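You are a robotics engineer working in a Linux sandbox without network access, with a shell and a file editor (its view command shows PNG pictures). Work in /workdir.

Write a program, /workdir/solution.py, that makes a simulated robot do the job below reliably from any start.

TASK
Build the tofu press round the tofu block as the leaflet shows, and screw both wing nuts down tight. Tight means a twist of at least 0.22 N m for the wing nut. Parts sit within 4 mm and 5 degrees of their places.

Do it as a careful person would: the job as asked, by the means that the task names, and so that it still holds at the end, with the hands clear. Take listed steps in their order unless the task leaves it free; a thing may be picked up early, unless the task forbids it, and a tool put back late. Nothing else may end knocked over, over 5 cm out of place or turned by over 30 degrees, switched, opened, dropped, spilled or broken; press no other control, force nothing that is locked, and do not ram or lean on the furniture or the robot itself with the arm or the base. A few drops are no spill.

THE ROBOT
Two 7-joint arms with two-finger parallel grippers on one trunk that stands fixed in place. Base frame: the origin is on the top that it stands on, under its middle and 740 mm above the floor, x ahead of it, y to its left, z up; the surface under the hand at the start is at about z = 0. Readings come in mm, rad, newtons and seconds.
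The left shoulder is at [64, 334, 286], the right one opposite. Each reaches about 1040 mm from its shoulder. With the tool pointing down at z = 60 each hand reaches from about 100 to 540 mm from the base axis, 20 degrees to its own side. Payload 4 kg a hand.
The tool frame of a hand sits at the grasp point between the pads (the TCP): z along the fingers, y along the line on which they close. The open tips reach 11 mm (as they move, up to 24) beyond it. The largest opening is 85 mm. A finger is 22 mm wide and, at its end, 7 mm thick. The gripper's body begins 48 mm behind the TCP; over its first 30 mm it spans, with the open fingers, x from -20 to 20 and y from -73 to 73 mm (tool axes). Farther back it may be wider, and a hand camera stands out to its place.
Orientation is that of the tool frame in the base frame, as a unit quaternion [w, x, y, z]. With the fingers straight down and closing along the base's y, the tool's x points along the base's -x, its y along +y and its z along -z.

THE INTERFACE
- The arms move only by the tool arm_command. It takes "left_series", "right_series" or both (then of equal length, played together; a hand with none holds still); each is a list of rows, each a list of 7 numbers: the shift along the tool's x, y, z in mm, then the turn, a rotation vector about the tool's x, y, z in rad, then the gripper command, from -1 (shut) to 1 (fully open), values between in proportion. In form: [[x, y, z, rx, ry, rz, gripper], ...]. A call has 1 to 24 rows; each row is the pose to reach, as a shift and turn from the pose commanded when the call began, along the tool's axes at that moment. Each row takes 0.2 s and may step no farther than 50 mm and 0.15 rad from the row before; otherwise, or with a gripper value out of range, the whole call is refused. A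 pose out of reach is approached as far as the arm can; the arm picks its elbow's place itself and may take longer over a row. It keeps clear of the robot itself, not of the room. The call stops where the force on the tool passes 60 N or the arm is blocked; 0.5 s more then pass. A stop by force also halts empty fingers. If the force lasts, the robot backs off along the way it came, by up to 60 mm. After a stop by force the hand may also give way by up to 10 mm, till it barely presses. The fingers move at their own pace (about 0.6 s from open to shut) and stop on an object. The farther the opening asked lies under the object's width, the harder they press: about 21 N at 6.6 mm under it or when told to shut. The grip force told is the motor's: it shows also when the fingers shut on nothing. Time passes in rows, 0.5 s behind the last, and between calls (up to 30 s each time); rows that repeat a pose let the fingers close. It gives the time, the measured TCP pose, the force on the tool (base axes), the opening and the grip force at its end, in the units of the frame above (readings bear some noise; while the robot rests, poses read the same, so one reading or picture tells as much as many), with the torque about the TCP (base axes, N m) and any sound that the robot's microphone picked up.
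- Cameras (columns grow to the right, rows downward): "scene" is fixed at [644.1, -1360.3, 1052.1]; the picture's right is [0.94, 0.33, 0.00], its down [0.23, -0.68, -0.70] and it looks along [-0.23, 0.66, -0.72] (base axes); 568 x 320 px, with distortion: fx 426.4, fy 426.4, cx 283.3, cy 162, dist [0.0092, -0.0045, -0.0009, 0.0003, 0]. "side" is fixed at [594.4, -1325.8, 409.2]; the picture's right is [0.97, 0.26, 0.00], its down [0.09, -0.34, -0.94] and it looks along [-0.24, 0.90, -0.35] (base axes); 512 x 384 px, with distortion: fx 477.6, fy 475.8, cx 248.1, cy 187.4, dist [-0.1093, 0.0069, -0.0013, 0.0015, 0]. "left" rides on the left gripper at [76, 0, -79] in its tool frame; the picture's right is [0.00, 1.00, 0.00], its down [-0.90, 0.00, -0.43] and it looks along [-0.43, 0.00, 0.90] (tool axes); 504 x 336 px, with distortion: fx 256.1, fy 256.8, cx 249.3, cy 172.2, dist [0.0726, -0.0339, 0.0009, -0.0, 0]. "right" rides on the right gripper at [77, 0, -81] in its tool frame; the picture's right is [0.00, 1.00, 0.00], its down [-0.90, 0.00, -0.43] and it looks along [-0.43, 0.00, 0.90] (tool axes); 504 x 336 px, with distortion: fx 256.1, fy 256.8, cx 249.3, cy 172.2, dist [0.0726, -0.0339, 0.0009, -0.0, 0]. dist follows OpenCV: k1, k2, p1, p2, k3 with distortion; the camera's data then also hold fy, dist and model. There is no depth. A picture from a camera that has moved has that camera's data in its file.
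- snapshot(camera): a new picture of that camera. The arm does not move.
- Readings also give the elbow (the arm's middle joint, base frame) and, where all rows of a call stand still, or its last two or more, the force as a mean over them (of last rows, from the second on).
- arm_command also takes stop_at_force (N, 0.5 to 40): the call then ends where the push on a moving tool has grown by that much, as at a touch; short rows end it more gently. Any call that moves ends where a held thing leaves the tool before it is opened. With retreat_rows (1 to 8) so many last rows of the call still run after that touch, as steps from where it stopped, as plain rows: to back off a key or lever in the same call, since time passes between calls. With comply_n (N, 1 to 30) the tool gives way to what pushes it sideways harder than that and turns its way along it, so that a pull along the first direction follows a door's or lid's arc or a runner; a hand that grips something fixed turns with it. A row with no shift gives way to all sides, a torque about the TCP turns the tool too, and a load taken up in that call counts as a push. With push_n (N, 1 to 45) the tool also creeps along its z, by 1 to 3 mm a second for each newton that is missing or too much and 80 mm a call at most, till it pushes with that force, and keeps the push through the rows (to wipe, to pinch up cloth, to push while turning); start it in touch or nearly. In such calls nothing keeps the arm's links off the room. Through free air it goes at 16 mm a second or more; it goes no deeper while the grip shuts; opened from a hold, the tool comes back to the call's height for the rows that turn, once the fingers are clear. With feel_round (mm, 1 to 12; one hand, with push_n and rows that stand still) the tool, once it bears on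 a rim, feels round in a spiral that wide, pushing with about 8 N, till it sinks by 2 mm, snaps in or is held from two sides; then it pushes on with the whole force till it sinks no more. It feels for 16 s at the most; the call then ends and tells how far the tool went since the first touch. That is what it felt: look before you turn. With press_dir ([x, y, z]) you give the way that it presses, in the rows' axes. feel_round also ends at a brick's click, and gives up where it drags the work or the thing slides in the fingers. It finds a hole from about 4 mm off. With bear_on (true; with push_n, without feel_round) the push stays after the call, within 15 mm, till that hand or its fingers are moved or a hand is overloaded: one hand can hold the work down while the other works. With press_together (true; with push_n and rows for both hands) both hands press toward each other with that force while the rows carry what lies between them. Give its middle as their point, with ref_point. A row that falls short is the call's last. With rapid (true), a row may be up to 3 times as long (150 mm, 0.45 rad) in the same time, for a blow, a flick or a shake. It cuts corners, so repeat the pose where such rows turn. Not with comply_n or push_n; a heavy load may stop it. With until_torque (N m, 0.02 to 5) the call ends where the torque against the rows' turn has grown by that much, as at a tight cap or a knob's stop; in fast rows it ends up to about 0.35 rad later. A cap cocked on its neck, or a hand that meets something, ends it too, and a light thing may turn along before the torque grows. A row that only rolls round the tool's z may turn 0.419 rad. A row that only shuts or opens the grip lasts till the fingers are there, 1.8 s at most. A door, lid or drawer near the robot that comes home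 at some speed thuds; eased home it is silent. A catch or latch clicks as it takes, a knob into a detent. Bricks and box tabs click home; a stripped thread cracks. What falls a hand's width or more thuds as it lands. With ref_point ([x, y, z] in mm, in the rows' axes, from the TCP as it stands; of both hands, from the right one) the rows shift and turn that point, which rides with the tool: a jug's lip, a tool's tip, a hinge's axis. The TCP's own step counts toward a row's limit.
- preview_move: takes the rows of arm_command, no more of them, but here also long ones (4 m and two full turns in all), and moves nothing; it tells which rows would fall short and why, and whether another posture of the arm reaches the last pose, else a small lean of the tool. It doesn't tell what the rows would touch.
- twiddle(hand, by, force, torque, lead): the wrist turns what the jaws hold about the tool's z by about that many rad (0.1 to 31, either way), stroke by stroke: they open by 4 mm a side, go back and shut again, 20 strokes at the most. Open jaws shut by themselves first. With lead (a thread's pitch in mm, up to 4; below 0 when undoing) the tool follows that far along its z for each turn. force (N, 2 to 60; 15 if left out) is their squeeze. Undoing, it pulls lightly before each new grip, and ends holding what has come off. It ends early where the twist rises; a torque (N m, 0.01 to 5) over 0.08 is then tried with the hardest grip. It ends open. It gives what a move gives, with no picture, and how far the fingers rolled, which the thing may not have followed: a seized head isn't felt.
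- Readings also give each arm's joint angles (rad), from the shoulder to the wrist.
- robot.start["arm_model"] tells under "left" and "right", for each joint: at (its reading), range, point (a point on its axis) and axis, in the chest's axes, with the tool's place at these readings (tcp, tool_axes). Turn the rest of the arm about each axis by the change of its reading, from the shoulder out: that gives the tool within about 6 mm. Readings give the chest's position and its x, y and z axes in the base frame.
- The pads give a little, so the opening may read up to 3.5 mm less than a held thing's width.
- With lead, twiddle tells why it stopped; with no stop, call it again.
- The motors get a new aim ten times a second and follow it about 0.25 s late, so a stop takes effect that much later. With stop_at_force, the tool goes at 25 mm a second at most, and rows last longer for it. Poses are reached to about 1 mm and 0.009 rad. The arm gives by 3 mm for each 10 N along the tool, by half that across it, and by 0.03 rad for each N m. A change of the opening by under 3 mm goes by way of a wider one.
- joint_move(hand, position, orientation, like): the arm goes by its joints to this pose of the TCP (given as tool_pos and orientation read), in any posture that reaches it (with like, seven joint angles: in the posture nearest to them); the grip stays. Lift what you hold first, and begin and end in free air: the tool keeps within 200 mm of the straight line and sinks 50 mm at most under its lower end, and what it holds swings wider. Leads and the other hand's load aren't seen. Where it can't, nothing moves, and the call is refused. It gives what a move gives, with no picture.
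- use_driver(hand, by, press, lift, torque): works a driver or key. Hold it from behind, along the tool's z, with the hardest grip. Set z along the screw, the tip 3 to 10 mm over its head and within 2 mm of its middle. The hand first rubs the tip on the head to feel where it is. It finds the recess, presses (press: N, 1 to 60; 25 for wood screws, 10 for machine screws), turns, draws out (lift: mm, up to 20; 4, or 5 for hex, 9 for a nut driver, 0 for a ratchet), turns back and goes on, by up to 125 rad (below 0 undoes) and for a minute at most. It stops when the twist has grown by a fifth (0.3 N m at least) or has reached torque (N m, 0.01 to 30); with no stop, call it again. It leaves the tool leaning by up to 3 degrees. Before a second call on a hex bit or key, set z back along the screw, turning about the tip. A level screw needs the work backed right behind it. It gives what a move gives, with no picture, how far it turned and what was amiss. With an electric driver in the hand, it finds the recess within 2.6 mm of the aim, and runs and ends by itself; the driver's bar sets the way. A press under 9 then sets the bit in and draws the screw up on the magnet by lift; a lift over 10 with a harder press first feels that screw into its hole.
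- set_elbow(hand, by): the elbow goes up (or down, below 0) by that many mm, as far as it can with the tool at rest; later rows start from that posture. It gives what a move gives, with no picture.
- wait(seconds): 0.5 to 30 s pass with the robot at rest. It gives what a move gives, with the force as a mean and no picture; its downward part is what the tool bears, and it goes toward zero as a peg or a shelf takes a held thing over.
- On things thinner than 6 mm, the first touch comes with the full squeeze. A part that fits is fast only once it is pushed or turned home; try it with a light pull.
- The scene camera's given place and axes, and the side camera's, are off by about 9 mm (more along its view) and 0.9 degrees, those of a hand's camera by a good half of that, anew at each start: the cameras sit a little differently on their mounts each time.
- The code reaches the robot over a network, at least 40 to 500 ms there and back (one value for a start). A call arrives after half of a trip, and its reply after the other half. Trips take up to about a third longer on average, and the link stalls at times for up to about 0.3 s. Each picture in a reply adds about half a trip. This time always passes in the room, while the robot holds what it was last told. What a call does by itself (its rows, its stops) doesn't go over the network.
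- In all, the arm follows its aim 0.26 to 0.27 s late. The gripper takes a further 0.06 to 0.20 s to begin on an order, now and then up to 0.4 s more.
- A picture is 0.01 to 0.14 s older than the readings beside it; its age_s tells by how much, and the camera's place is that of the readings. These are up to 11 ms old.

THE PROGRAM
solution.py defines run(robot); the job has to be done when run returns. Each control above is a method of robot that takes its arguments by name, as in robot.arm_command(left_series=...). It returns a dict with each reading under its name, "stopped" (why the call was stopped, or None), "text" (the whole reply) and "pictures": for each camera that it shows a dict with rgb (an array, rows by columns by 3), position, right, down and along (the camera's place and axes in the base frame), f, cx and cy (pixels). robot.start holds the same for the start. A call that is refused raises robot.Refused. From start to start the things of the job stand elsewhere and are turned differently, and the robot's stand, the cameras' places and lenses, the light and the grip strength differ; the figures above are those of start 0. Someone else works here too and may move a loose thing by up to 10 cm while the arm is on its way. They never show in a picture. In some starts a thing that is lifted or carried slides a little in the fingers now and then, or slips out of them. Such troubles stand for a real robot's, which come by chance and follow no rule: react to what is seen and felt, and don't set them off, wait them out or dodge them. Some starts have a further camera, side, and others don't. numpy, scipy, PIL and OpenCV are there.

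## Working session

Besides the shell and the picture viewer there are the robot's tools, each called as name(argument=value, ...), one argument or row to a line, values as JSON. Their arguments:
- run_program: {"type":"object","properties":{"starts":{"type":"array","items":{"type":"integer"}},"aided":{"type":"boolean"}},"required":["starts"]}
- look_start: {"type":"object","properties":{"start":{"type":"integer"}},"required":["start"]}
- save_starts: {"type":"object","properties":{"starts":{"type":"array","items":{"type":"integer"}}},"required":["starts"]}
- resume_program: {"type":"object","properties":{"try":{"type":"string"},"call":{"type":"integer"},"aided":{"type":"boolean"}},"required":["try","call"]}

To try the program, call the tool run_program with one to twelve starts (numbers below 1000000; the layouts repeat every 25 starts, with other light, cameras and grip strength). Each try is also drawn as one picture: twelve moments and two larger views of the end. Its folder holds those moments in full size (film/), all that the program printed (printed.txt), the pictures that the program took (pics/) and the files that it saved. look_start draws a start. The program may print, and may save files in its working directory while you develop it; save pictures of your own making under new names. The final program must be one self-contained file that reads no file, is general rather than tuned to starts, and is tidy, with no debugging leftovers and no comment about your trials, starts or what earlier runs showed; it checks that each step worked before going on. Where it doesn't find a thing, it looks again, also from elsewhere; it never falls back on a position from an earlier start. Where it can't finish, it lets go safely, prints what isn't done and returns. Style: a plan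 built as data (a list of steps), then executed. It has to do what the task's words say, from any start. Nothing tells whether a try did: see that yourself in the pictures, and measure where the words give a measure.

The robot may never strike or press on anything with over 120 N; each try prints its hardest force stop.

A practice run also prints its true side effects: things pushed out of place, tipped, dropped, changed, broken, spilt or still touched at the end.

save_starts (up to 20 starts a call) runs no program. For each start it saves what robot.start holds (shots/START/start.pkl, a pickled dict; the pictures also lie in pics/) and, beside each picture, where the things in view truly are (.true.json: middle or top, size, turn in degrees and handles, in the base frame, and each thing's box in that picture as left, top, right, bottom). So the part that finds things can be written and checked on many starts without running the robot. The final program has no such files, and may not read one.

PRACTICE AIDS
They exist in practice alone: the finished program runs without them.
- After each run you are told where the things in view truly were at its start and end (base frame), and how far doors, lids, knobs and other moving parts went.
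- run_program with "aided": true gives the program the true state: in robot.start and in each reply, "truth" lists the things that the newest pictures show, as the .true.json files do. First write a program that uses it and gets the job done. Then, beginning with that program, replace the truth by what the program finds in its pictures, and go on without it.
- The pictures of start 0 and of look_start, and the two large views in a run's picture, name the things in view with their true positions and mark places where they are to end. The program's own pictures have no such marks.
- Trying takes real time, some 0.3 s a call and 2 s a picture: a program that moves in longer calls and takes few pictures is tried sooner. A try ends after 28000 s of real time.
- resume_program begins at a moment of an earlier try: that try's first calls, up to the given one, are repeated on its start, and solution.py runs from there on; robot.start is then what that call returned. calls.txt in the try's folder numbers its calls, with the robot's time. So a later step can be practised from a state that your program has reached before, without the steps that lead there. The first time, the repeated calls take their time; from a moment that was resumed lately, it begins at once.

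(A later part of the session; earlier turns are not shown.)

```bash
cd /workdir && cat src/h_builder.py
```

```text
# ---------------------------------------------------------------- building

IN_HAND = (0.25, 0.3, 3, 0.002, 0.03, 0.002)
TOUCH = 4.0
NUDGES = np.array([(0, 0), (1, 0.5), (-1, -0.5), (0, 1.1), (0, -1.1), (-1, 0.5), (1, -0.5)])
# A long board's leading outer corner against its seat: ahead, outward, up, roll, pitch, and the rows to get there.
CORNER_FIRST = ((-4, 0.5, 26, 0.16, 0.06, 3), (-4, 0, 10, 0.16, 0.06, 2), (-4, -1.2, 8, 0.16, 0.06, 1),
                (-4, -1.2, 2.5, 0.16, 0.06, 3), (-4, 1.6, 2, 0.16, 0.06, 3), (-4, 1, 2, 0, 0.06, 3),
                (2.2, 0.3, 2, 0, 0.06, 3), (2.2, 0, 1.5, 0, 0, 4))
THREAD_START, PITCH = 137.5, 1.25
FORK, FORK_OPEN = 22, 58    # openings at which the fingers drive a nut's wings, and pass them
STROKE, WOUND_BACK = np.pi + 0.6, 2.4
TIGHT = 0.38                # N m; well over what is asked, for the noise in the readings


class Builder(Surveyor):
    """The skills that put the press together."""

    def __init__(self, robot):
        super().__init__(robot)
        self.thwarted = []                  # grasps that did not work: (arm, tool pose)
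        self.tries = Counter()              # how often each part has been chosen
        self.origin = self.first_grip = None    # where the held part came from, and how it was held then

    def take(self, body, plan):
        """Pick a part up with the grasp that `plan` gives for where it lies."""
        grasp = plan()
        arm = grasp.arm if grasp else self.watcher(body.middle())
        if not arm.mount.known:
            self.learn_mount(arm)
        far = self.locate(arm, body)
        grasp = plan()
        if not grasp or grasp.arm is not arm:
            raise Trouble(f"the {arm.side} hand has no room to take the {body.model.name}")
        note(" grasp", arm.side, round(grasp.cost, 1), str(round(np.degrees(np.arccos(-grasp.tool[2, 2])))) + 'L' * int(abs(grasp.tool[2, 1]) > .01), grasp.hold.width)  #D
        width = grasp.hold.width
        arm.fingers(width + FINGER_ROOM)
        self.thwarted.append((arm, body.pose @ grasp.tool))
        self.travel(arm, drawn_back(body.pose @ grasp.tool, HOVER))
        near, expected = arm.picture(), body.pose
        fit([far, near], [body], self.obstacles())
        note(" near", show(inverse(expected) @ body.pose)[[0, 1, 5]], round(support([near], body, self.obstacles()), 2))  #D
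        if support([near], body, self.obstacles()) < 0.48:
            body.pose = expected
            raise Trouble(f"the {body.model.name} has been moved")
        arm.line(body.pose @ grasp.tool, 5, stop_at_force=TOUCH)
        if distance(arm.pose, body.pose @ grasp.tool) > 3:
            raise Trouble(f"the fingers did not get down beside the {body.model.name}")
        arm.fingers(width - grasp.hold.squeeze)
        note(" shut", arm.opening, arm.force)  #D
        if not (width + arm.width) / 2 < arm.opening < width + 3 + 0.4 * distance(grasp.tool, grasp.carried):
            arm.fingers(width + FINGER_ROOM)
            raise Trouble(f"the fingers did not close on the {body.model.name}")
        self.thwarted.pop()
        self.stand.load = [board for board in self.stand.load if board is not body]
        miss = inverse(arm.pose) @ body.pose @ grasp.tool
        self.first_grip = motion(miss[:3, 3] * (1, 0, 1), turn_of(miss) * (0, 1, 0)) @ inverse(grasp.carried)
        self.origin, arm.held, arm.grip, arm.clasp = body.pose, body, self.first_grip, arm.opening
        arm.picture()  #D
        arm.line(raised(arm.aim, HOVER), 8)
        return grasp

    def check_grip(self, arm):
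        """See, against two backgrounds, how far the held part has slid and swung in the fingers. Gives a picture."""
        body, here, hand = arm.held, arm.aim, hand_spheres(round(arm.opening), 16.0)
        sides = [raised(here @ frame(x), 15) for x in (-8, 8)]
        arm.line(max(sides, key=lambda pose: clearance(placed(pose, hand), self.obstacles(body), 30)))
        aside = arm.picture()
        arm.line(here)
        picture = arm.picture()
        aside.given, aside.tool = picture.given, picture.tool
        body.pose = expected = arm.pose @ self.first_grip
        unmoved = support([aside, picture], body, [])
        pads = frame(*apply(arm.pose, (0, 0, 12)), np.arctan2(-arm.pose[0, 1], arm.pose[1, 1]))
        guesses = [pads @ motion((0, 0, -slide), (0, pitch, 0)) @ inverse(pads) @ expected
                   for pitch, slide in product((0, -0.04, 0.04, -0.1, 0.1), (0, 3, 6, 10))]
        seen = best_fit([aside, picture], body, [], guesses, IN_HAND, inverse(expected) @ pads)
        note(" slip", show(inverse(expected) @ body.pose), round(unmoved, 2), round(seen, 2), arm.opening)  #D
        if seen < unmoved + 0.04:
            body.pose = expected
        arm.grip = inverse(arm.pose) @ body.pose
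        return picture

    def let_go(self, arm):
        body, arm.held = arm.held, None
        arm.fingers(arm.opening + FINGER_ROOM)
        arm.line(drawn_back(arm.aim, HOVER), 8)
        return body

    def put_down(self, arm, place):
        """Set the held part down outside the press."""
        self.travel(arm, tool_for(arm, place, z=HOVER))
        self.check_grip(arm)
        in_slot = arm.held.model in (LONG, SHORT) and 3 < place[2, 3] < 10
        if not lower_in(arm, place, 10 * in_slot, 1.5):
            arm.line(tool_for(arm, place), 3, stop_at_force=TOUCH)
        body = self.let_go(arm)
        body.pose, body.lost = place, tilt_of(place) > 0.1

    def next_part(self, model, place):
        """The loose part of a kind that lies nearest to a place, any lost one having been found first."""
        def loose():
            return [body for body in self.things if body.model is model and (body.lost or body not in self.base.load)]

        if not loose() and model in LOOSE_THINGS:
            self.search(model)
        for body in loose():
            if body.lost:
                self.check_walls(self.recover(body), body)
        if not loose():
            raise Trouble(f"no {model.name} is to be seen")
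        body = min(loose(), key=lambda body: (self.tries[body] // 2, body in self.stand.load, apart(body.pose, place)))
        self.tries[body] += 1
        return body

    def check_walls(self, pictures, fallen):
        """See that a part that fell on the press has not upset a long board that nothing locks yet."""
        if apart(fallen.pose, self.base.pose) < 170 and not any(part.model is SHORT for part in self.base.load):
            for board in self.base.load:
                board.lost = board.model is LONG and support(pictures, board, self.obstacles()) < 0.55
            if any(board.lost for board in self.base.load):
                raise Trouble("a long side board has been upset")

    def fit_part(self, step):
        """Take a part to its seat, by way of the table if need be, let it go and see that it sits there. Gives the part."""
        def direct():
            return best_grasp(self, body, ways_of(HOLDS[body.model]), goals, rise)

        body = self.next_part(step.model, self.base.pose @ step.seat)
        turns = np.arange(12) * np.pi / 6 if body.model is NUT else (0, np.pi)
        goals, rise = [self.base.pose @ step.seat @ frame(yaw=yaw) for yaw in turns], max(step.hover + 15, HOVER)
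        if not sits_at(body, goals[0]):
            for _ in range(3):
                if direct():
                    break
                grasp = self.take(body, lambda: relay_grasp(self, body, goals, rise))
                self.put_down(grasp.arm, grasp.goal)
                if body.lost:
                    self.recover(body)
            grasp = self.take(body, direct)
            seat = step.seat @ inverse(goals[0]) @ grasp.goal
            self.put_in(grasp.arm, step, seat)
            self.check_seat(grasp.arm, body, seat)
        self.base.load.append(body)
        return body

    def put_in(self, arm, step, seat):
        """Bring the held part over its seat, look at both, put it in and let go."""
        self.travel(arm, tool_for(arm, self.base.pose @ seat, z=step.hover))
        for spread in (1, 1, 2):
            if not self.follow([self.check_grip(arm)], self.base):
                self.put_down(arm, self.origin)
                self.locate(arm, self.base)
                raise Trouble("the press has been moved")
            place = self.base.pose @ seat
            self.adjust(arm, tool_for(arm, place, z=step.hover))
            if step.insert(arm, place, step.entry, spread * step.play, seat):
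                self.let_go(arm).pose = place
                return
            arm.line(raised(arm.aim, step.hover - proud(arm, place)), 4)
        raise Trouble(f"the {arm.held.model.name} does not go in")

    def check_seat(self, arm, body, seat):
        for heading in (None, yaw_of(self.base.pose) - 1, yaw_of(self.base.pose) - 2.2):
            picture = self.look(arm, body.middle(), CLOSE_LOOK, heading)
            self.follow([picture], self.base)
            seen = best_fit([picture], body, self.obstacles(), [self.base.pose @ seat], ON_TABLE)
            note(" set", show(inverse(self.base.pose @ seat) @ body.pose)[[0, 1, 5]], round(seen, 2))  #D
            if seen > CLEARLY and sits_at(body, self.base.pose @ seat):
                return
            body.pose = self.base.pose @ seat
        body.lost = True
        raise Trouble(f"the {body.model.name} does not sit in its place")

    def fork_for(self, nut):
        """An arm that can spin its fingers round a nut, and its most upright pose there with the wrist wound back."""
        choices = []
        for arm, lean, swerve in product(self.arms, np.arange(0, 0.3, 0.03), (0, -1.5, 1.5, np.pi)):
            outward = nut.pose[:3, 3] - arm.chain.shoulder
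            heading = np.arctan2(outward[1], outward[0])
            tips = frame(*nut.pose[:3, 3] + (0, 0, 7), heading + swerve) @ motion(rotation=(0, -lean, 0))
            pose = tips @ FINGERS_DOWN @ frame(z=-tip_reach(FORK), yaw=swerve + np.pi / 2)
            angles = arm.chain.solve(pose)
            if angles is not None:
                choices.append((lean + 0.1 * (not arm.mount.known), arm, pose @ frame(yaw=angles[6] - WOUND_BACK)))
        obstacles = [body for body in self.obstacles() if body is not self.base and body not in self.base.load]
        for _, arm, pose in sorted(choices, key=lambda choice: choice[0]):
            swept = [placed(pose @ frame(yaw=roll), hand_spheres(FORK_OPEN, 16.0)) for roll in np.arange(0, 5, 0.4)]
            if arm.chain.solve(raised(pose, 30)) is not None and clearance(np.vstack(swept), obstacles, 12) >= 12:
                return arm, pose
        raise Trouble("no hand has room to turn the wing nut")

    def screw_down(self, step):
        """Spin a nut down its rod with the fingers astride its hub, then pull it tight. Gives the nut."""
        nut = min(self.base.load, key=lambda part: apart(part.pose, self.base.pose @ step.seat))
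        arm = self.fork_for(nut)[0]
        if not arm.mount.known:
            self.learn_mount(arm)
        self.follow([self.look(arm, nut.middle(), CLOSE_LOOK)], self.base)
        nut.pose = frame(*(self.base.pose @ step.seat)[:2, 3], nut.pose[2, 3], yaw_of(nut.pose))
        arm, fork = self.fork_for(nut)
        roll = (yaw_of(fork) - yaw_of(nut.pose) - np.pi / 2) % np.pi
        note(" fork", arm.side, np.degrees(np.arccos(-fork[2, 2])).round(), roll)  #D
        arm.fingers(FORK_OPEN)
        self.travel(arm, raised(fork @ frame(yaw=roll), 30))
        if not arm.line(fork @ frame(yaw=roll), 4, stop_at_force=TOUCH):
            raise Trouble("the fingers did not get down beside the wing nut")
        for _ in range(24):
            arm.fingers(FORK)
            if arm.opening > FORK + 8:
                roll = (roll + np.pi / 2) % np.pi
            elif drive(arm, fork):
                break
            else:
                sunk = min(PITCH / 2, nut.pose[2, 3] - BAR_TOP)
                roll, fork, nut.pose = 0, raised(fork, -sunk), raised(nut.pose, -sunk)
            arm.fingers(FORK_OPEN)
            arm.roll(roll - rolled(arm, fork))
            arm.line(fork @ frame(yaw=roll))
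        else:
            raise Trouble("the wing nut does not come tight")
        note(" tight after", _, arm.moment)  #D
        wings = yaw_of(inverse(self.base.pose) @ arm.pose) + np.pi / 2 + 0.7
        arm.roll(-0.5)
        arm.fingers(FORK_OPEN)
        arm.line(raised(arm.aim, 30), 8)
        self.check_seat(arm, nut, step.seat @ frame(yaw=wings))
        return nut

    def back_off(self):
        """Put back whatever a hand holds, or else set it down where it is, and lift the hands clear."""
        for arm in self.arms:
            with suppress(Trouble):
                if arm.held:
                    self.put_down(arm, self.origin)
            with suppress(Trouble):
                if arm.held:
                    arm.line(raised(arm.aim, -arm.held.pose[2, 3]), 5, stop_at_force=TOUCH)
                    self.let_go(arm).lost = True
            if arm.pose[2, 3] < CRUISE + HOVER:
                arm.line(drawn_back(arm.aim, HOVER), 8)

    def stand_clear(self, _):
        for arm in self.arms:
            self.park(arm)


def sits_at(body, place):
    """Whether a part is in a place; a nut is so anywhere on the thread, however turned."""
    miss = inverse(place) @ body.pose
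    if body.model is NUT:
        return norm(miss[:2, 3]) < 2.8 and abs(miss[2, 3]) < 10 and tilt_of(miss) < 0.05
    return norm(miss[:3, 3]) < 2.8 and np.hypot(wrap(yaw_of(miss), np.pi), tilt_of(miss)) < 0.05


def tool_for(arm, place, x=0.0, y=0.0, z=0.0):
    """The tool's pose that puts the held part beside a place and above it."""
    return raised(place @ frame(x, y), z) @ inverse(arm.grip)


def proud(arm, place):
    return (arm.pose @ arm.grip)[2, 3] - place[2, 3]


def state(word, arm, place):  #D
    note("  " + word, show(inverse(place) @ arm.pose @ arm.grip), arm.force, str(arm.stopped)[30:40])  #D
def lower_in(arm, place, entry, play, seat=None):
    """Lower the held part; where it meets a rim at the height `entry`, lift it and try a little to the side."""
    if not arm.line(tool_for(arm, place, z=entry + 4), 4, stop_at_force=3) and proud(arm, place) > entry + 5:
        state("early", arm, place)  #D
        return False
    for x, y in play * NUDGES:
        arm.line(tool_for(arm, place, x, y, entry + 4), stop_at_force=TOUCH)
        arm.line(tool_for(arm, place, x, y, max(entry - 6, -3)), 1, stop_at_force=2.5)
        if 1.5 < proud(arm, place) < entry - 3:
            arm.line(tool_for(arm, place, x / 2, y / 2, -3), 3, stop_at_force=6)
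        state("peck", arm, place)  #D
        if proud(arm, place) < (np.clip(entry / 2, 2.5, 5) if entry else 4):
            return True
        arm.line(tool_for(arm, place, x, y, entry + 4), 4)
    return False


def rolled(arm, fork):
    return (yaw_of(inverse(fork) @ arm.aim) + 0.5) % (2 * np.pi) - 0.5


def drive(arm, fork):
    """Turn a nut through one stroke, and on in small steps once it bites. Tells whether it is tight."""
    for _ in range(4):
        if arm.roll(STROKE - rolled(arm, fork), until_torque=0.15):
            note("  stroke", arm.angles.round(2), arm.force, arm.moment)  #D
            break
        twists = [arm.moment[2]]
        while rolled(arm, fork) < STROKE + 0.8 and (len(twists) < 5 or np.mean(twists[-3:]) > 0.06):
            arm.play([arm.aim @ frame(yaw=0.04)] * 3)
            twists.append(arm.moment[2])
            if min(twists[-2:]) > TIGHT:
                note("  twists", twists, arm.force, arm.opening)  #D
                return True
        note("  false stop", twists)  #D
    return False


def slot_in(arm, place, entry, play, seat):
    """Set one corner of a long board into its groove, slide it to the walls and lower the rest."""
    ahead, outward = np.sign(seat[0, 0]), np.sign(seat[1, 1] * seat[1, 3])
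    corner = motion((82 * ahead, 6 * outward, 0))
    poses = [arm.aim]
    for x, y, z, roll, pitch, rows in CORNER_FIRST:
        lean = motion((ahead * x, outward * y, z), (0, ahead * pitch, 0)) @ motion(rotation=(-outward * roll, 0, 0))
        goal = tool_for(arm, place @ corner @ lean @ inverse(corner))
        poses += [between(poses[-1], goal, (row + 1) / rows) for row in range(rows)]
    arm.play(poses[1:] + [tool_for(arm, place, ahead * play, 0, 0.5)], stop_at_force=10)
    state("in", arm, place)  #D
    arm.press([arm.aim] * 6, 6)
    state("pushed", arm, place)  #D
    return proud(arm, place) < entry / 2 and norm(turn_of(inverse(place) @ arm.held.pose)) < 0.05
```

```bash
cd /workdir; for f in dev/common.py dev/logged.py dev/inject.py dev/data.py dev/ed.py dev/sum.py dev/t8.py dev/mv.py; do echo "=== $f"; cat $f; done
```

```text
=== dev/common.py
import pickle,time,traceback
np.set_printoptions(suppress=True,linewidth=200)
NAMES={'press base':BASE,'tofu press leaflet':LEAFLET,'drain board':DRAIN,'tofu block':TOFU,'long side board':LONG,'short end board':SHORT,'pressing lid':LID,'cross bar':BAR,'wing nut':NUT,'board stand':STAND,'oblong saucer':SAUCER}
def tbody(t):
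    m=NAMES[t['name']];return Body(m,frame(*t['centre'][:2],t['foot_top_z'][0],np.radians(t['yaw']+(90 if m in(LONG,SHORT,NUT) else 0))))
def show(T): return np.r_[T[:3,3].round(2),np.degrees(turn_of(T)).round(2)]+0.
NOTES=[];CALLS=[0];LOG=[]
def note(*a): NOTES.append(f'{CALLS[0]} p{len(LOG)-1} '+' '.join(map(str,a)))
class Spy:
    def __init__(s,r): s.r=r;s.start=r.start;s.Refused=r.Refused
    def __getattr__(s,n):
        def f(**k):
            CALLS[0]+=1;s.last=getattr(s.r,n)(**k);return s.last
        return f
=== dev/logged.py
_run=run;_init=Builder.__init__;ROOM=[]
def _keep(self,robot): _init(self,robot);ROOM.append(self)
Builder.__init__=_keep
def _pic(self):
    r=self.robot.snapshot(camera=self.side);d=r['pictures'][self.side]
    LOG.append((self.side,d,self.pose,self.opening,r.get('truth'),[(b.model.name,b.pose) for b in ROOM[0].things],self.held and (self.held.model.name,ROOM[0].first_grip)));return Picture(d,self.mount,self.pose,self.opening)
Arm.picture=_pic
def run(robot):
    t0=time.process_time()
    try: _run(Spy(robot))
    except Exception: note('CRASH',traceback.format_exc())
    finally:
        note('cpu',round(time.process_time()-t0))
        pickle.dump(dict(log=LOG,start=robot.start,mounts={a.side:a.mount.correction for a in ROOM[0].arms}),open('log.pkl','wb'));open('notes.txt','w').write('\n'.join(NOTES)+'\n')
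=== dev/inject.py
# practice only: let go of some parts on the way (random), or lay them over on the table, then let the program recover
_travel=Room.travel;PICK={}
def _tr(self,arm,goal,way=None):
    if not PICK:
        rng=PICK['rng']=np.random.default_rng(int(self.robot.start['pictures']['right']['rgb'].sum()))
        for m,how in CHOOSE(rng): PICK[m]=how
        note('NOTE inject',[(m.name,h) for m,h in PICK.items() if m!='rng'])
    if arm.held and arm.held.model in PICK:
        body=arm.held;how=PICK.pop(body.model);rng=PICK['rng']
        if how=='drop':
            top,post=self.route(arm,arm.pose,arm.angles,goal);u=rng.random();step=np.array([0,0,15.])
            if u<.2: arm.line(between(arm.aim,top,5*u))
            elif u>.8: _travel(self,arm,goal);step*=0
            else:
                arm.line(top);q0=arm.angles;self.swing(arm,q0+(u-.2)/.6*(post[0]-q0));step=(goal[:3,3]-self.origin[:3,3])*(1,1,0);step*=rng.uniform(3,15)/norm(step)
            arm.held=None;arm.width=min(85,arm.opening+8);arm.play([frame(*step*i)@arm.aim for i in(1,2,3)])
        else:
            rest=motion(rotation=(0,1.3,0) if body.model is NUT else (.5 if body.model in(LONG,SHORT) else 1.1,0,0))
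            def places():
                for s in sorted(self.spots,key=lambda s:norm(s-body.pose[:3,3])):
                    if clearance(np.array([(*s,60 if body.model is NUT else 120)]),self.obstacles(body),5)>=5:
                        for y,r in product(rng.permutation(8),(rest,inverse(rest))): yield tool_for(arm,frame(*s,y*.8)@raised(r,3-apply(r,body.model.corners)[:,2].min()))
            g=next((g for g,_ in zip(places(),range(600)) if hand_gap(self,arm,body,HOLDS[body.model][0],g,HOVER)>6 and self.route(arm,arm.pose,arm.angles,g)),None)
            if g is None: note('NOTE no place to lay');return _travel(self,arm,goal,way)
            _travel(self,arm,g);arm.held=None;arm.fingers(60);arm.line(arm.aim@frame(z=-60),8)
        body.lost=True;raise Trouble(f'INJECTED {how} {body.model.name} {body.pose[:3,3].round()}')
    _travel(self,arm,goal,way)
Room.travel=_tr
_rec=Builder.recover
def _re(self,body):
    r=_rec(self,body);T=[t for l in LOG[-3:] for t in l[4] or [] if t['name']==body.model.name]
    if T: t=min(T,key=lambda t:norm(body.middle()-t['centre']));note('NOTE truth off',round(norm(body.middle()-t['centre']),1),'tilt',t['tilt'],'z',t['foot_top_z'])
    return r
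Builder.recover=_re
def CHOOSE(rng):
    M=[DRAIN,TOFU,LONG,SHORT,LID,BAR]
    return [(M[rng.integers(6)],'drop'),(NUT,'drop'),(M[rng.integers(2,4)],'lay' if rng.random()<.5 else 'drop')]
=== dev/data.py
exec(open('/workdir/dev/pv.py').read().split("if __name__")[0])
sys.path.insert(0,'/workdir/dev');from lay import truth
import os
def layout(run): return [tbody(t) for t in truth(int(run.split('start')[1])%25) if t['name'] in NAMES]
def runs(*pre): return [os.path.basename(d) for p in pre for d in sorted(glob.glob(f'/workdir/runs/{p}*')) if os.path.exists(d+'/log.pkl')]
exec(open('/workdir/dev/state.py').read())
=== dev/ed.py
def sub(p,old,new):
    s=open(p).read();assert s.count(old)==1,(p,old,s.count(old));open(p,'w').write(s.replace(old,new))
def between(p,a,b,new):
    s=open(p).read();i=s.index(a);j=s.index(b,i) if b else len(s);open(p,'w').write(s[:i]+new+s[j:])
A,B,C,D,E,F,G,H,I=sorted(__import__('glob').glob('/workdir/src/*.py'))[:9]
=== dev/sum.py
# compact summary of notes.txt of runs: python3 dev/sum.py 022
import sys,glob,re
for pre in sys.argv[1:]:
  for d in sorted(glob.glob(f'/workdir/runs/{pre}*')):
    try: L=open(d+'/notes.txt').read().split('\n')
    except: print(d,'no notes');continue
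    pecks=[];out=[];lo={};none=0
    for l in L:
        w=l.split()
        if len(w)<3: continue
        if re.match(r'\d+ p-?\d+ [a-z]',l) and w[2] not in('cpu','screw','find','take'): pecks.append(0)
        if w[2] in('peck','pushed') and pecks: pecks[-1]+=1
        if 'TROUBLE' in l or 'CRASH' in l or 'Error' in l or '!!' in l or 'false stop' in l or 'early' in l or 'NOTE' in l: out.append(l[:170])
        if w[2] in('near','set','follow','slip') and '[' in l:
            v=float(w[-2] if w[2]=='slip' else w[-1]);lo[w[2]]=min(lo.get(w[2],(9,)),(v,w[1]))
        if w[2]=='slip':
            v=[float(x) for x in re.search(r'\[(.*?)\]',l).group(1).split()]
            if abs(v[2])>2 or abs(v[4])>1.5 or abs(v[0])>1.5: out.append(l[:100])
        if w[2]=='found' and 'None' in l: none+=1
    print(d.split('/')[-1],'pecks',*pecks,'| none',none,'|',*[f'{k} {v[0]}@{v[1]}' for k,v in lo.items()],L[-2])
    for o in out: print('    ',o)
=== dev/t8.py
exec(open('/workdir/dev/data.py').read())
def one(run):
    f=f'/tmp/fallen_{run}.pkl';out=[]
    for pic,(name,pose) in sorted(pickle.load(open(f,'rb')).items()):
        m=NAMES[name]
        if tilt_of(pose)<.06 and pose[2,3]<8: continue
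        room,arm=offline(run,pic);body=Body(m,pose);room.things.append(body);st=[s for s in PLAN if s.model is m][0];t0=time.time()
        if m in(DRAIN,TOFU,BAR) and tilt_of(pose)>np.pi/2: body.pose=pose@motion((0,0,m.height),(np.pi,0,0))
        goals=[room.base.pose@st.seat@frame(yaw=y) for y in(np.arange(12)*np.pi/6 if m is NUT else(0,np.pi))];rise=max(st.hover+15,HOVER)
        o=f'{run[9:]} p{pic} {name[:5]} tilt {np.degrees(tilt_of(body.pose)):.0f}:';deg=lambda T:round(180-np.degrees(tilt_of(T)))
        for _ in range(4):
            g=best_grasp(room,body,ways_of(HOLDS[m]),goals,rise)
            if g: o+=f' direct {deg(body.pose@g.tool)}>{deg(g.goal@g.carried)} c{g.cost:.1f}';break
            g=relay_grasp(room,body,goals,rise)
            if not g: o+=' STUCK';break
            o+=f' relay w{g.hold.width} {deg(body.pose@g.tool)}>{deg(g.goal@g.carried)} rest{180-deg(g.goal)} c{g.cost:.1f};';body.pose=g.goal
            if m in SELF_RIGHTING and tilt_of(g.goal)<.9: body.pose=frame(*g.goal[:2,3],0,yaw_of(g.goal))
        out.append(o+f' {time.time()-t0:.0f}s')
    return '\n'.join(out)
from multiprocessing import Pool
for o in Pool(2).imap(one,runs(*sys.argv[1:])): print(o,flush=True)
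=== dev/mv.py
# mv.py run:pic[+-] ... : overlays from several runs -> pics/z.png
exec(open('/workdir/dev/data.py').read())
ims=[]
for a in sys.argv[1:]:
    r,s,p=a.split(':');L,P=load(f'{r}_start{s}');i=int(p.rstrip('+-'))%len(P)
    B=[] if p[-1]=='-' else [Body(BYNAME[n],q) for n,q in L['log'][min(i+('+' in p),len(P)-1)][5]]
    im=draw(P[i],B,1);cv2.putText(im,f'{s}:{i}',(5,20),0,.6,(0,255,255));ims.append(im)
c=min(3,len(ims))
while len(ims)%c: ims.append(ims[0]*0)
cv2.imwrite('/workdir/pics/z.png',np.vstack([np.hstack(ims[i:i+c]) for i in range(0,len(ims),c)]))
```

```bash
cd /workdir && for f in dev/fake.py dev/state.py dev/resume.py dev/t7.py dev/tr.py dev/pv.py; do echo "=== $f"; cat $f; done; ls; ls runs 2>/dev/null | tail -30
```

```text
=== dev/fake.py
# kinematic dry run: fake.py first last   (start>=25: loose things shifted at random)
exec(open('/workdir/dev/data.py').read())
import traceback
OUT=[]
def note(*a):
    if a[0] in('TROUBLE','NOTE'): OUT.append(str(a[1]))
    if a[0]==' grasp': GR.append(f'{a[1][0]}{a[3]}')
class Fake:
    class Refused(Exception): pass
    def __init__(s,start): s.start=start;s.r=dict(start);s.room=None;s.n=0
    def put(s,a,pose,q,w=None):
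        s.n+=1;s.r[a.side+'_tool_pos']=pose[:3,3];s.r[a.side+'_orientation']=np.roll(Rotation.from_matrix(pose[:3,:3]).as_quat(),1)
        if q is not None: s.r[a.side+'_joint angles']=q
        elif pose[2,3]<900: OUT.append(f'unreachable row {pose[:3,3].round()}')
        if w is not None:
            near=[h.width for b in s.room.things if b.model in HOLDS and norm(b.middle()-pose[:3,3])<70 for h in HOLDS[b.model] if w<h.width<=a.opening+.1 and b not in s.room.base.load]
            s.r[a.side+'_opening']=a.opening if a.held else max([w]+near)
        s.r['stopped']=None;s.r['text']='';return s.r
    def arm_command(s,**k):
        a=[a for a in s.room.arms if a.side+'_series' in k][0];R=np.array(k[a.side+'_series']);r=R[-1];p=a.aim@motion(r[:3],r[3:6])
        P=[np.eye(4)]+[motion(r[:3],r[3:6]) for r in R]
        for u,v in zip(P,P[1:]):
            d=inverse(u)@v;t=turn_of(d)
            if norm(d[:3,3])>50 or norm(t)>(.419 if norm(t[:2])<1e-4 else .15) or len(R)>24: raise s.Refused('row too long')
        return s.put(a,p,a.angles if distance(p,a.pose)<.01 else a.chain.solve(p,-.02),(r[6]+1)*42.5)
    def joint_move(s,hand,like,**k):
        a=[a for a in s.room.arms if a.side==hand][0];return s.put(a,a.chain.forward(like)[2],like)
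    def snapshot(s,camera): return s.start
def carry_out(b,st):
    for _ in range(4):
        try: st.skill(b,st);return True
        except Trouble as t: note('TROUBLE',t);b.back_off()
def one(n):
    global GR;OUT.clear();GR=[];t0=time.time();rng=np.random.default_rng(n)
    rb=Fake(pickle.load(open(f'/workdir/shots/{n%25}/start.pkl','rb')));room=rb.room=Builder(rb)
    T=[tbody(t) for t in truth(n%25) if t['name'] in NAMES]
    if not any(b.model is STAND for b in T): T.append(Body(STAND,frame(*np.mean([b.pose[:2,3] for b in T if b.model in(LONG,SHORT)],0),0,yaw_of([b for b in T if b.model is LONG][0].pose))))
    def survey(self,_):
        self.things=T;self.base,self.stand=([b for b in T if b.model is m][0] for m in(BASE,STAND));self.stand.load=[b for b in T if b.model in(LONG,SHORT)]
        B=self.base.pose;S=apply(inverse(B),[a.chain.shoulder for a in self.arms])
        E=[max(e,(S@frame(yaw=y)[:3,1]).max()+75) for y,e in zip((-np.pi/2,0,np.pi/2),(rng.uniform(640,720),rng.uniform(380,420),rng.uniform(520,700)))]
        self.walls=[Body(WALL,B@frame(*frame(yaw=y)[:3,1]*e,y)) for y,e in zip((-np.pi/2,0,np.pi/2),E)]
        self.spots=apply(B,[(x,y,0) for x in np.arange(-E[2]+100,E[0]-99,40) for y in np.arange(-340,E[1]-99,40)])
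        for b in T:
            if n>=25 and b.model in(DRAIN,TOFU,LID,BAR,NUT) and rng.random()<.4:
                for _ in range(20):
                    a=rng.uniform(0,7);p=frame(*b.pose[:2,3]+rng.uniform(40,100)*np.array([np.cos(a),np.sin(a)]),0,yaw_of(b.pose)+rng.normal()*.2)
                    if clearance(placed(p,b.model.spheres(6.)),self.obstacles(b),25)>=25 and min(norm(p[:2,3]-a.chain.shoulder[:2]) for a in self.arms)<790: b.pose=p;break
        self.learn_mount(self.arms[0])
    G=globals();G.update(calibrate=lambda P,*a:setattr(P[0].mount,'known',True),support=lambda*a:1,fit=lambda*a,**k:1,snap=lambda*a,**k:1,print=lambda*a:0)
    def drive(arm,fork): arm.roll(STROKE-rolled(arm,fork));return True
    G['drive']=drive;Builder.recognise=lambda*a:True;ok=True
    try:
        for st in [PLAN[0]._replace(skill=survey)]+PLAN[1:]:
            if st.model and sum(b.model is st.model for b in T)<(2 if st.model in(NUT,LONG,SHORT) else 1): GR.append('?');continue
            if not carry_out(room,st): ok=st.title;break
    except Exception: ok=traceback.format_exc()
    del G['print']
    return f"{n} {'ok' if ok is True else 'FAIL '+ok} {' '.join(GR)} {time.time()-t0:.0f}s "+str({o:OUT.count(o) for o in OUT} or '')
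if __name__=='__main__':
    from multiprocessing import Pool;cv2.setNumThreads(1)
    for o in Pool(2).imap(one,range(int(sys.argv[1]),int(sys.argv[2])) if len(sys.argv)==3 else map(int,sys.argv[1].split(','))): print(o,flush=True)
=== dev/state.py
def rebuild(room,run,pic):
    """room state as known at picture `pic` of a run"""
    L=pickle.load(open(f'/workdir/runs/{run}/log.pkl','rb'));BY={m.name:m for m in NAMES.values()};l=L['log'][pic]
    for a in room.arms: a.mount.correction=L['mounts'][a.side];a.mount.known=not np.allclose(a.mount.correction,np.eye(4))
    room.things=[Body(BY[n],p) for n,p in l[5]]
    room.base,room.stand=([b for b in room.things if b.model is m][0] for m in(BASE,STAND))
    room.base.load=[b for b in room.things if b.pose[2,3]>12 and apart(b.pose,room.base.pose)<105]
    room.stand.load=[b for b in room.things if b.model in(LONG,SHORT) and b.pose[2,3]<8]
    E=[float(x.split()[-1]) for x in open(f'/workdir/runs/{run}/notes.txt') if ' wall ' in x][-3:] or [680,400,700]
    B=[p for n,p in L['log'][min(8,pic)][5] if n==BASE.name][0]
    if abs(yaw_of(inverse(B)@room.base.pose))>2: B=B@frame(yaw=np.pi)
    room.walls=[Body(WALL,B@frame(*frame(yaw=y)[:3,1]*e,y)) for y,e in zip((-np.pi/2,0,np.pi/2),E)]
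    room.spots=apply(B,[(x,y,0) for x in np.arange(-E[2]+100,E[0]-99,40) for y in np.arange(-340,E[1]-99,40)])
    return L
def offline(run,pic):
    class R: pass
    o=R();o.start=pickle.load(open(f'/workdir/runs/{run}/log.pkl','rb'))['start'];room=Builder(o);L=rebuild(room,run,pic);l=L['log'][pic]
    for a in room.arms:
        if a.side==l[0]: a.pose=a.aim=l[2];a.opening=l[3];a.angles=a.chain.solve(a.pose,-.1);arm=a
        else:
            out=room.homes[a][:2,3]-a.chain.shoulder[:2];a.angles=np.array([0,*PARKED,0.]);a.angles[0]=a.chain.senses[0]*np.arctan2(out[1],out[0]);a.pose=a.aim=a.chain.forward(a.angles)[2];room.parked.add(a)
    return room,arm
def gaps(room,arm,q):
    s=arm.spheres(q);o=room.other(arm);b=o.spheres(o.angles,45.)
    G={f'{x.model.name}':round(clearance(s,[x],99)) for x in sorted(room.obstacles(arm.held),key=lambda x:-clearance(s,[x],99))};G['other']=round((cdist(s[:,:3],b[:,:3])-s[:,3:]-b[:,3]).min())-19
    return {k:v for k,v in G.items() if v<16}
=== dev/resume.py
# ./build.sh dev/common.py dev/logged.py dev/state.py dev/resume.py dev/xN.py ; xN sets WHERE=(run,pic) and trial(room)
def _run(robot):
    L=pickle.load(open(f'/workdir/runs/{WHERE[0]}/log.pkl','rb'));robot.start=robot.r.start=L['start'];room=Builder(robot);rebuild(room,*WHERE)
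    r=robot.wait(seconds=.5)
    for a in room.arms:
        a.read(r);a.aim=a.pose;a.width=a.opening
        if a.pose[2,3]>900: room.parked.add(a)
    trial(room)
=== dev/t7.py
# fallen-part search on recorded drops: t7.py [run pic]
exec(open('/workdir/dev/data.py').read())
if 'find_fallen' not in globals(): exec(compile(open('/workdir/dev/fallen.py').read(),'/workdir/dev/fallen.py','exec'))
def cases(run):
    for l in open(f'/workdir/runs/{run}/notes.txt'):
        if 'DROP' in l:
            a,b,c=l.split('|');t=eval(c)
            if t: yield int(a.split()[1][1:]),NAMES[a.split('DROP')[1].strip()],eval(b[b.index('['):]),t
def one(run,only=None):
    L,P=load(run);out=[];f=f'/tmp/fallen_{run}.pkl';old=pickle.load(open(f,'rb')) if os.path.exists(f) else {}
    for pic,m,at,t in cases(run):
        if only and pic not in only: continue
        others=[Body(BYNAME[n],p) for n,p in L['log'][pic][5]+[v for k,v in old.items() if k<pic]]+[Body(TABLE,frame())]
        t0=time.time();F,C=find_fallen(P[pic-2:pic+1],m,others,at,170);b=F[0][2]
        e=lambda b:(norm(b.middle()-t[0]),np.degrees(np.arccos(b.pose[2,2])))
        def good(b):
            d,k=e(b);return d<4 and min(abs(k-t[3]),abs(180-k-t[3]) if m in(TOFU,BAR,DRAIN) else 99)<(12 if m is NUT else 4)
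        G=[x for x in F if good(x[2])];B=[x for x in F if not good(x[2])]
        if G: old[pic]=(m.name,G[0][2].pose)
        out.append(f"{run[9:]} p{pic} {m.name[:5]} tilt {t[3]} {'ok ' if good(b) else 'BAD'} {e(b)[0]:.1f} {e(b)[1]:.0f} | good "+(f'{G[0][0]:.2f} {G[0][1]:.2f}' if G else '-')+' | other '+(f'{B[0][0]:.2f} {B[0][1]:.2f}' if B else '-')+f' {time.time()-t0:.0f}s')
        if only:
            ims=[draw(p,[b],1,others) for p in P[pic-2:pic+1]];cl=[np.uint8(np.dstack([(c.gaps.min(0)==0)*255,np.clip(c.colour,0,1)*160+(c.gaps.min(0)==0)*90,np.clip(-c.colour,0,1)*90+(c.gaps.min(0)==0)*160])) for c in C]
            cv2.imwrite('/workdir/pics/z.png',np.vstack([np.hstack(ims),np.hstack(cl)]))
    pickle.dump(old,open(f,'wb'));return '\n'.join(out)
if __name__=='__main__':
    cv2.setNumThreads(1)
    if len(sys.argv)>1: print(one('025_start'+sys.argv[1],[int(a) for a in sys.argv[2:]]))
    else:
        from multiprocessing import Pool
        for o in Pool(2).imap(one,runs('025')): print(o,flush=True)
=== dev/tr.py
# usage: tr.py run name i j k : truth vs belief for a thing
exec(open('/workdir/dev/data.py').read())
L,P=load(sys.argv[1])
for i in map(int,sys.argv[3:]):
    l=L['log'][i];print(i,l[0],'tool',show(l[2])[:3],l[3])
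    for t in l[4] or []:
        if sys.argv[2] in t['name']: print('    true',t['centre'],t['foot_top_z'],t['yaw'],t['tilt'])
    for n,p in L['log'][min(i+1,len(P)-1)][5]:
        if sys.argv[2] in n: print('    mine',show(p))
=== dev/pv.py
# usage: pv.py run i j k ...   (i+ : draw the model as known at the next picture; i- : no overlay)
exec(open('/workdir/dev/vis.py').read())
BYNAME={m.name:m for m in NAMES.values()}
def load(run):
    d=sorted(glob.glob(f'/workdir/runs/{run}*'))[0] if '_' not in run else f'/workdir/runs/{run}'
    L=pickle.load(open(d+'/log.pkl','rb'));M={}
    for k,v in L['mounts'].items(): M[k]=Mount();M[k].correction=v;M[k].known=not np.allclose(v,np.eye(4))
    return L,[Picture(l[1],M[l[0]],l[2],l[3]) for l in L['log']]
if __name__=='__main__':
    L,P=load(sys.argv[1]);ims=[];n=len(sys.argv)-2;k=2 if n==1 else 1.4 if n<=4 else 1;c=min(n,2) if n<=4 else 3
    for a in sys.argv[2:]:
        i=int(a.strip('+-t'))
        B=[] if '-' in a else [tbody(t) for t in L['log'][i][4] if t['name'] in NAMES] if 't' in a else [Body(BYNAME[n],p) for n,p in L['log'][min(i+('+' in a),len(P)-1)][5] if n in BYNAME]
        im=draw(P[i],B,k);cv2.putText(im,a,(5,20),0,.6,(0,255,255));ims.append(im)
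    while len(ims)%c: ims.append(ims[0]*0)
    cv2.imwrite('/workdir/pics/z.png',np.vstack([np.hstack(ims[i:i+c]) for i in range(0,len(ims),c)]))
__pycache__
build.sh
dev
pics
runs
shots
solution.py
src
start0
023_start201
023_start202
023_start203
023_start204
023_start205
023_start207
023_start208
023_start209
023_start210
023_start211
023_start212
024_start210
025_start1
025_start13
025_start2
025_start21
025_start22
025_start24
025_start4
025_start8
026_start303
026_start305
026_start307
026_start309
026_start311
026_start312
026_start314
026_start316
026_start317
026_start320
```

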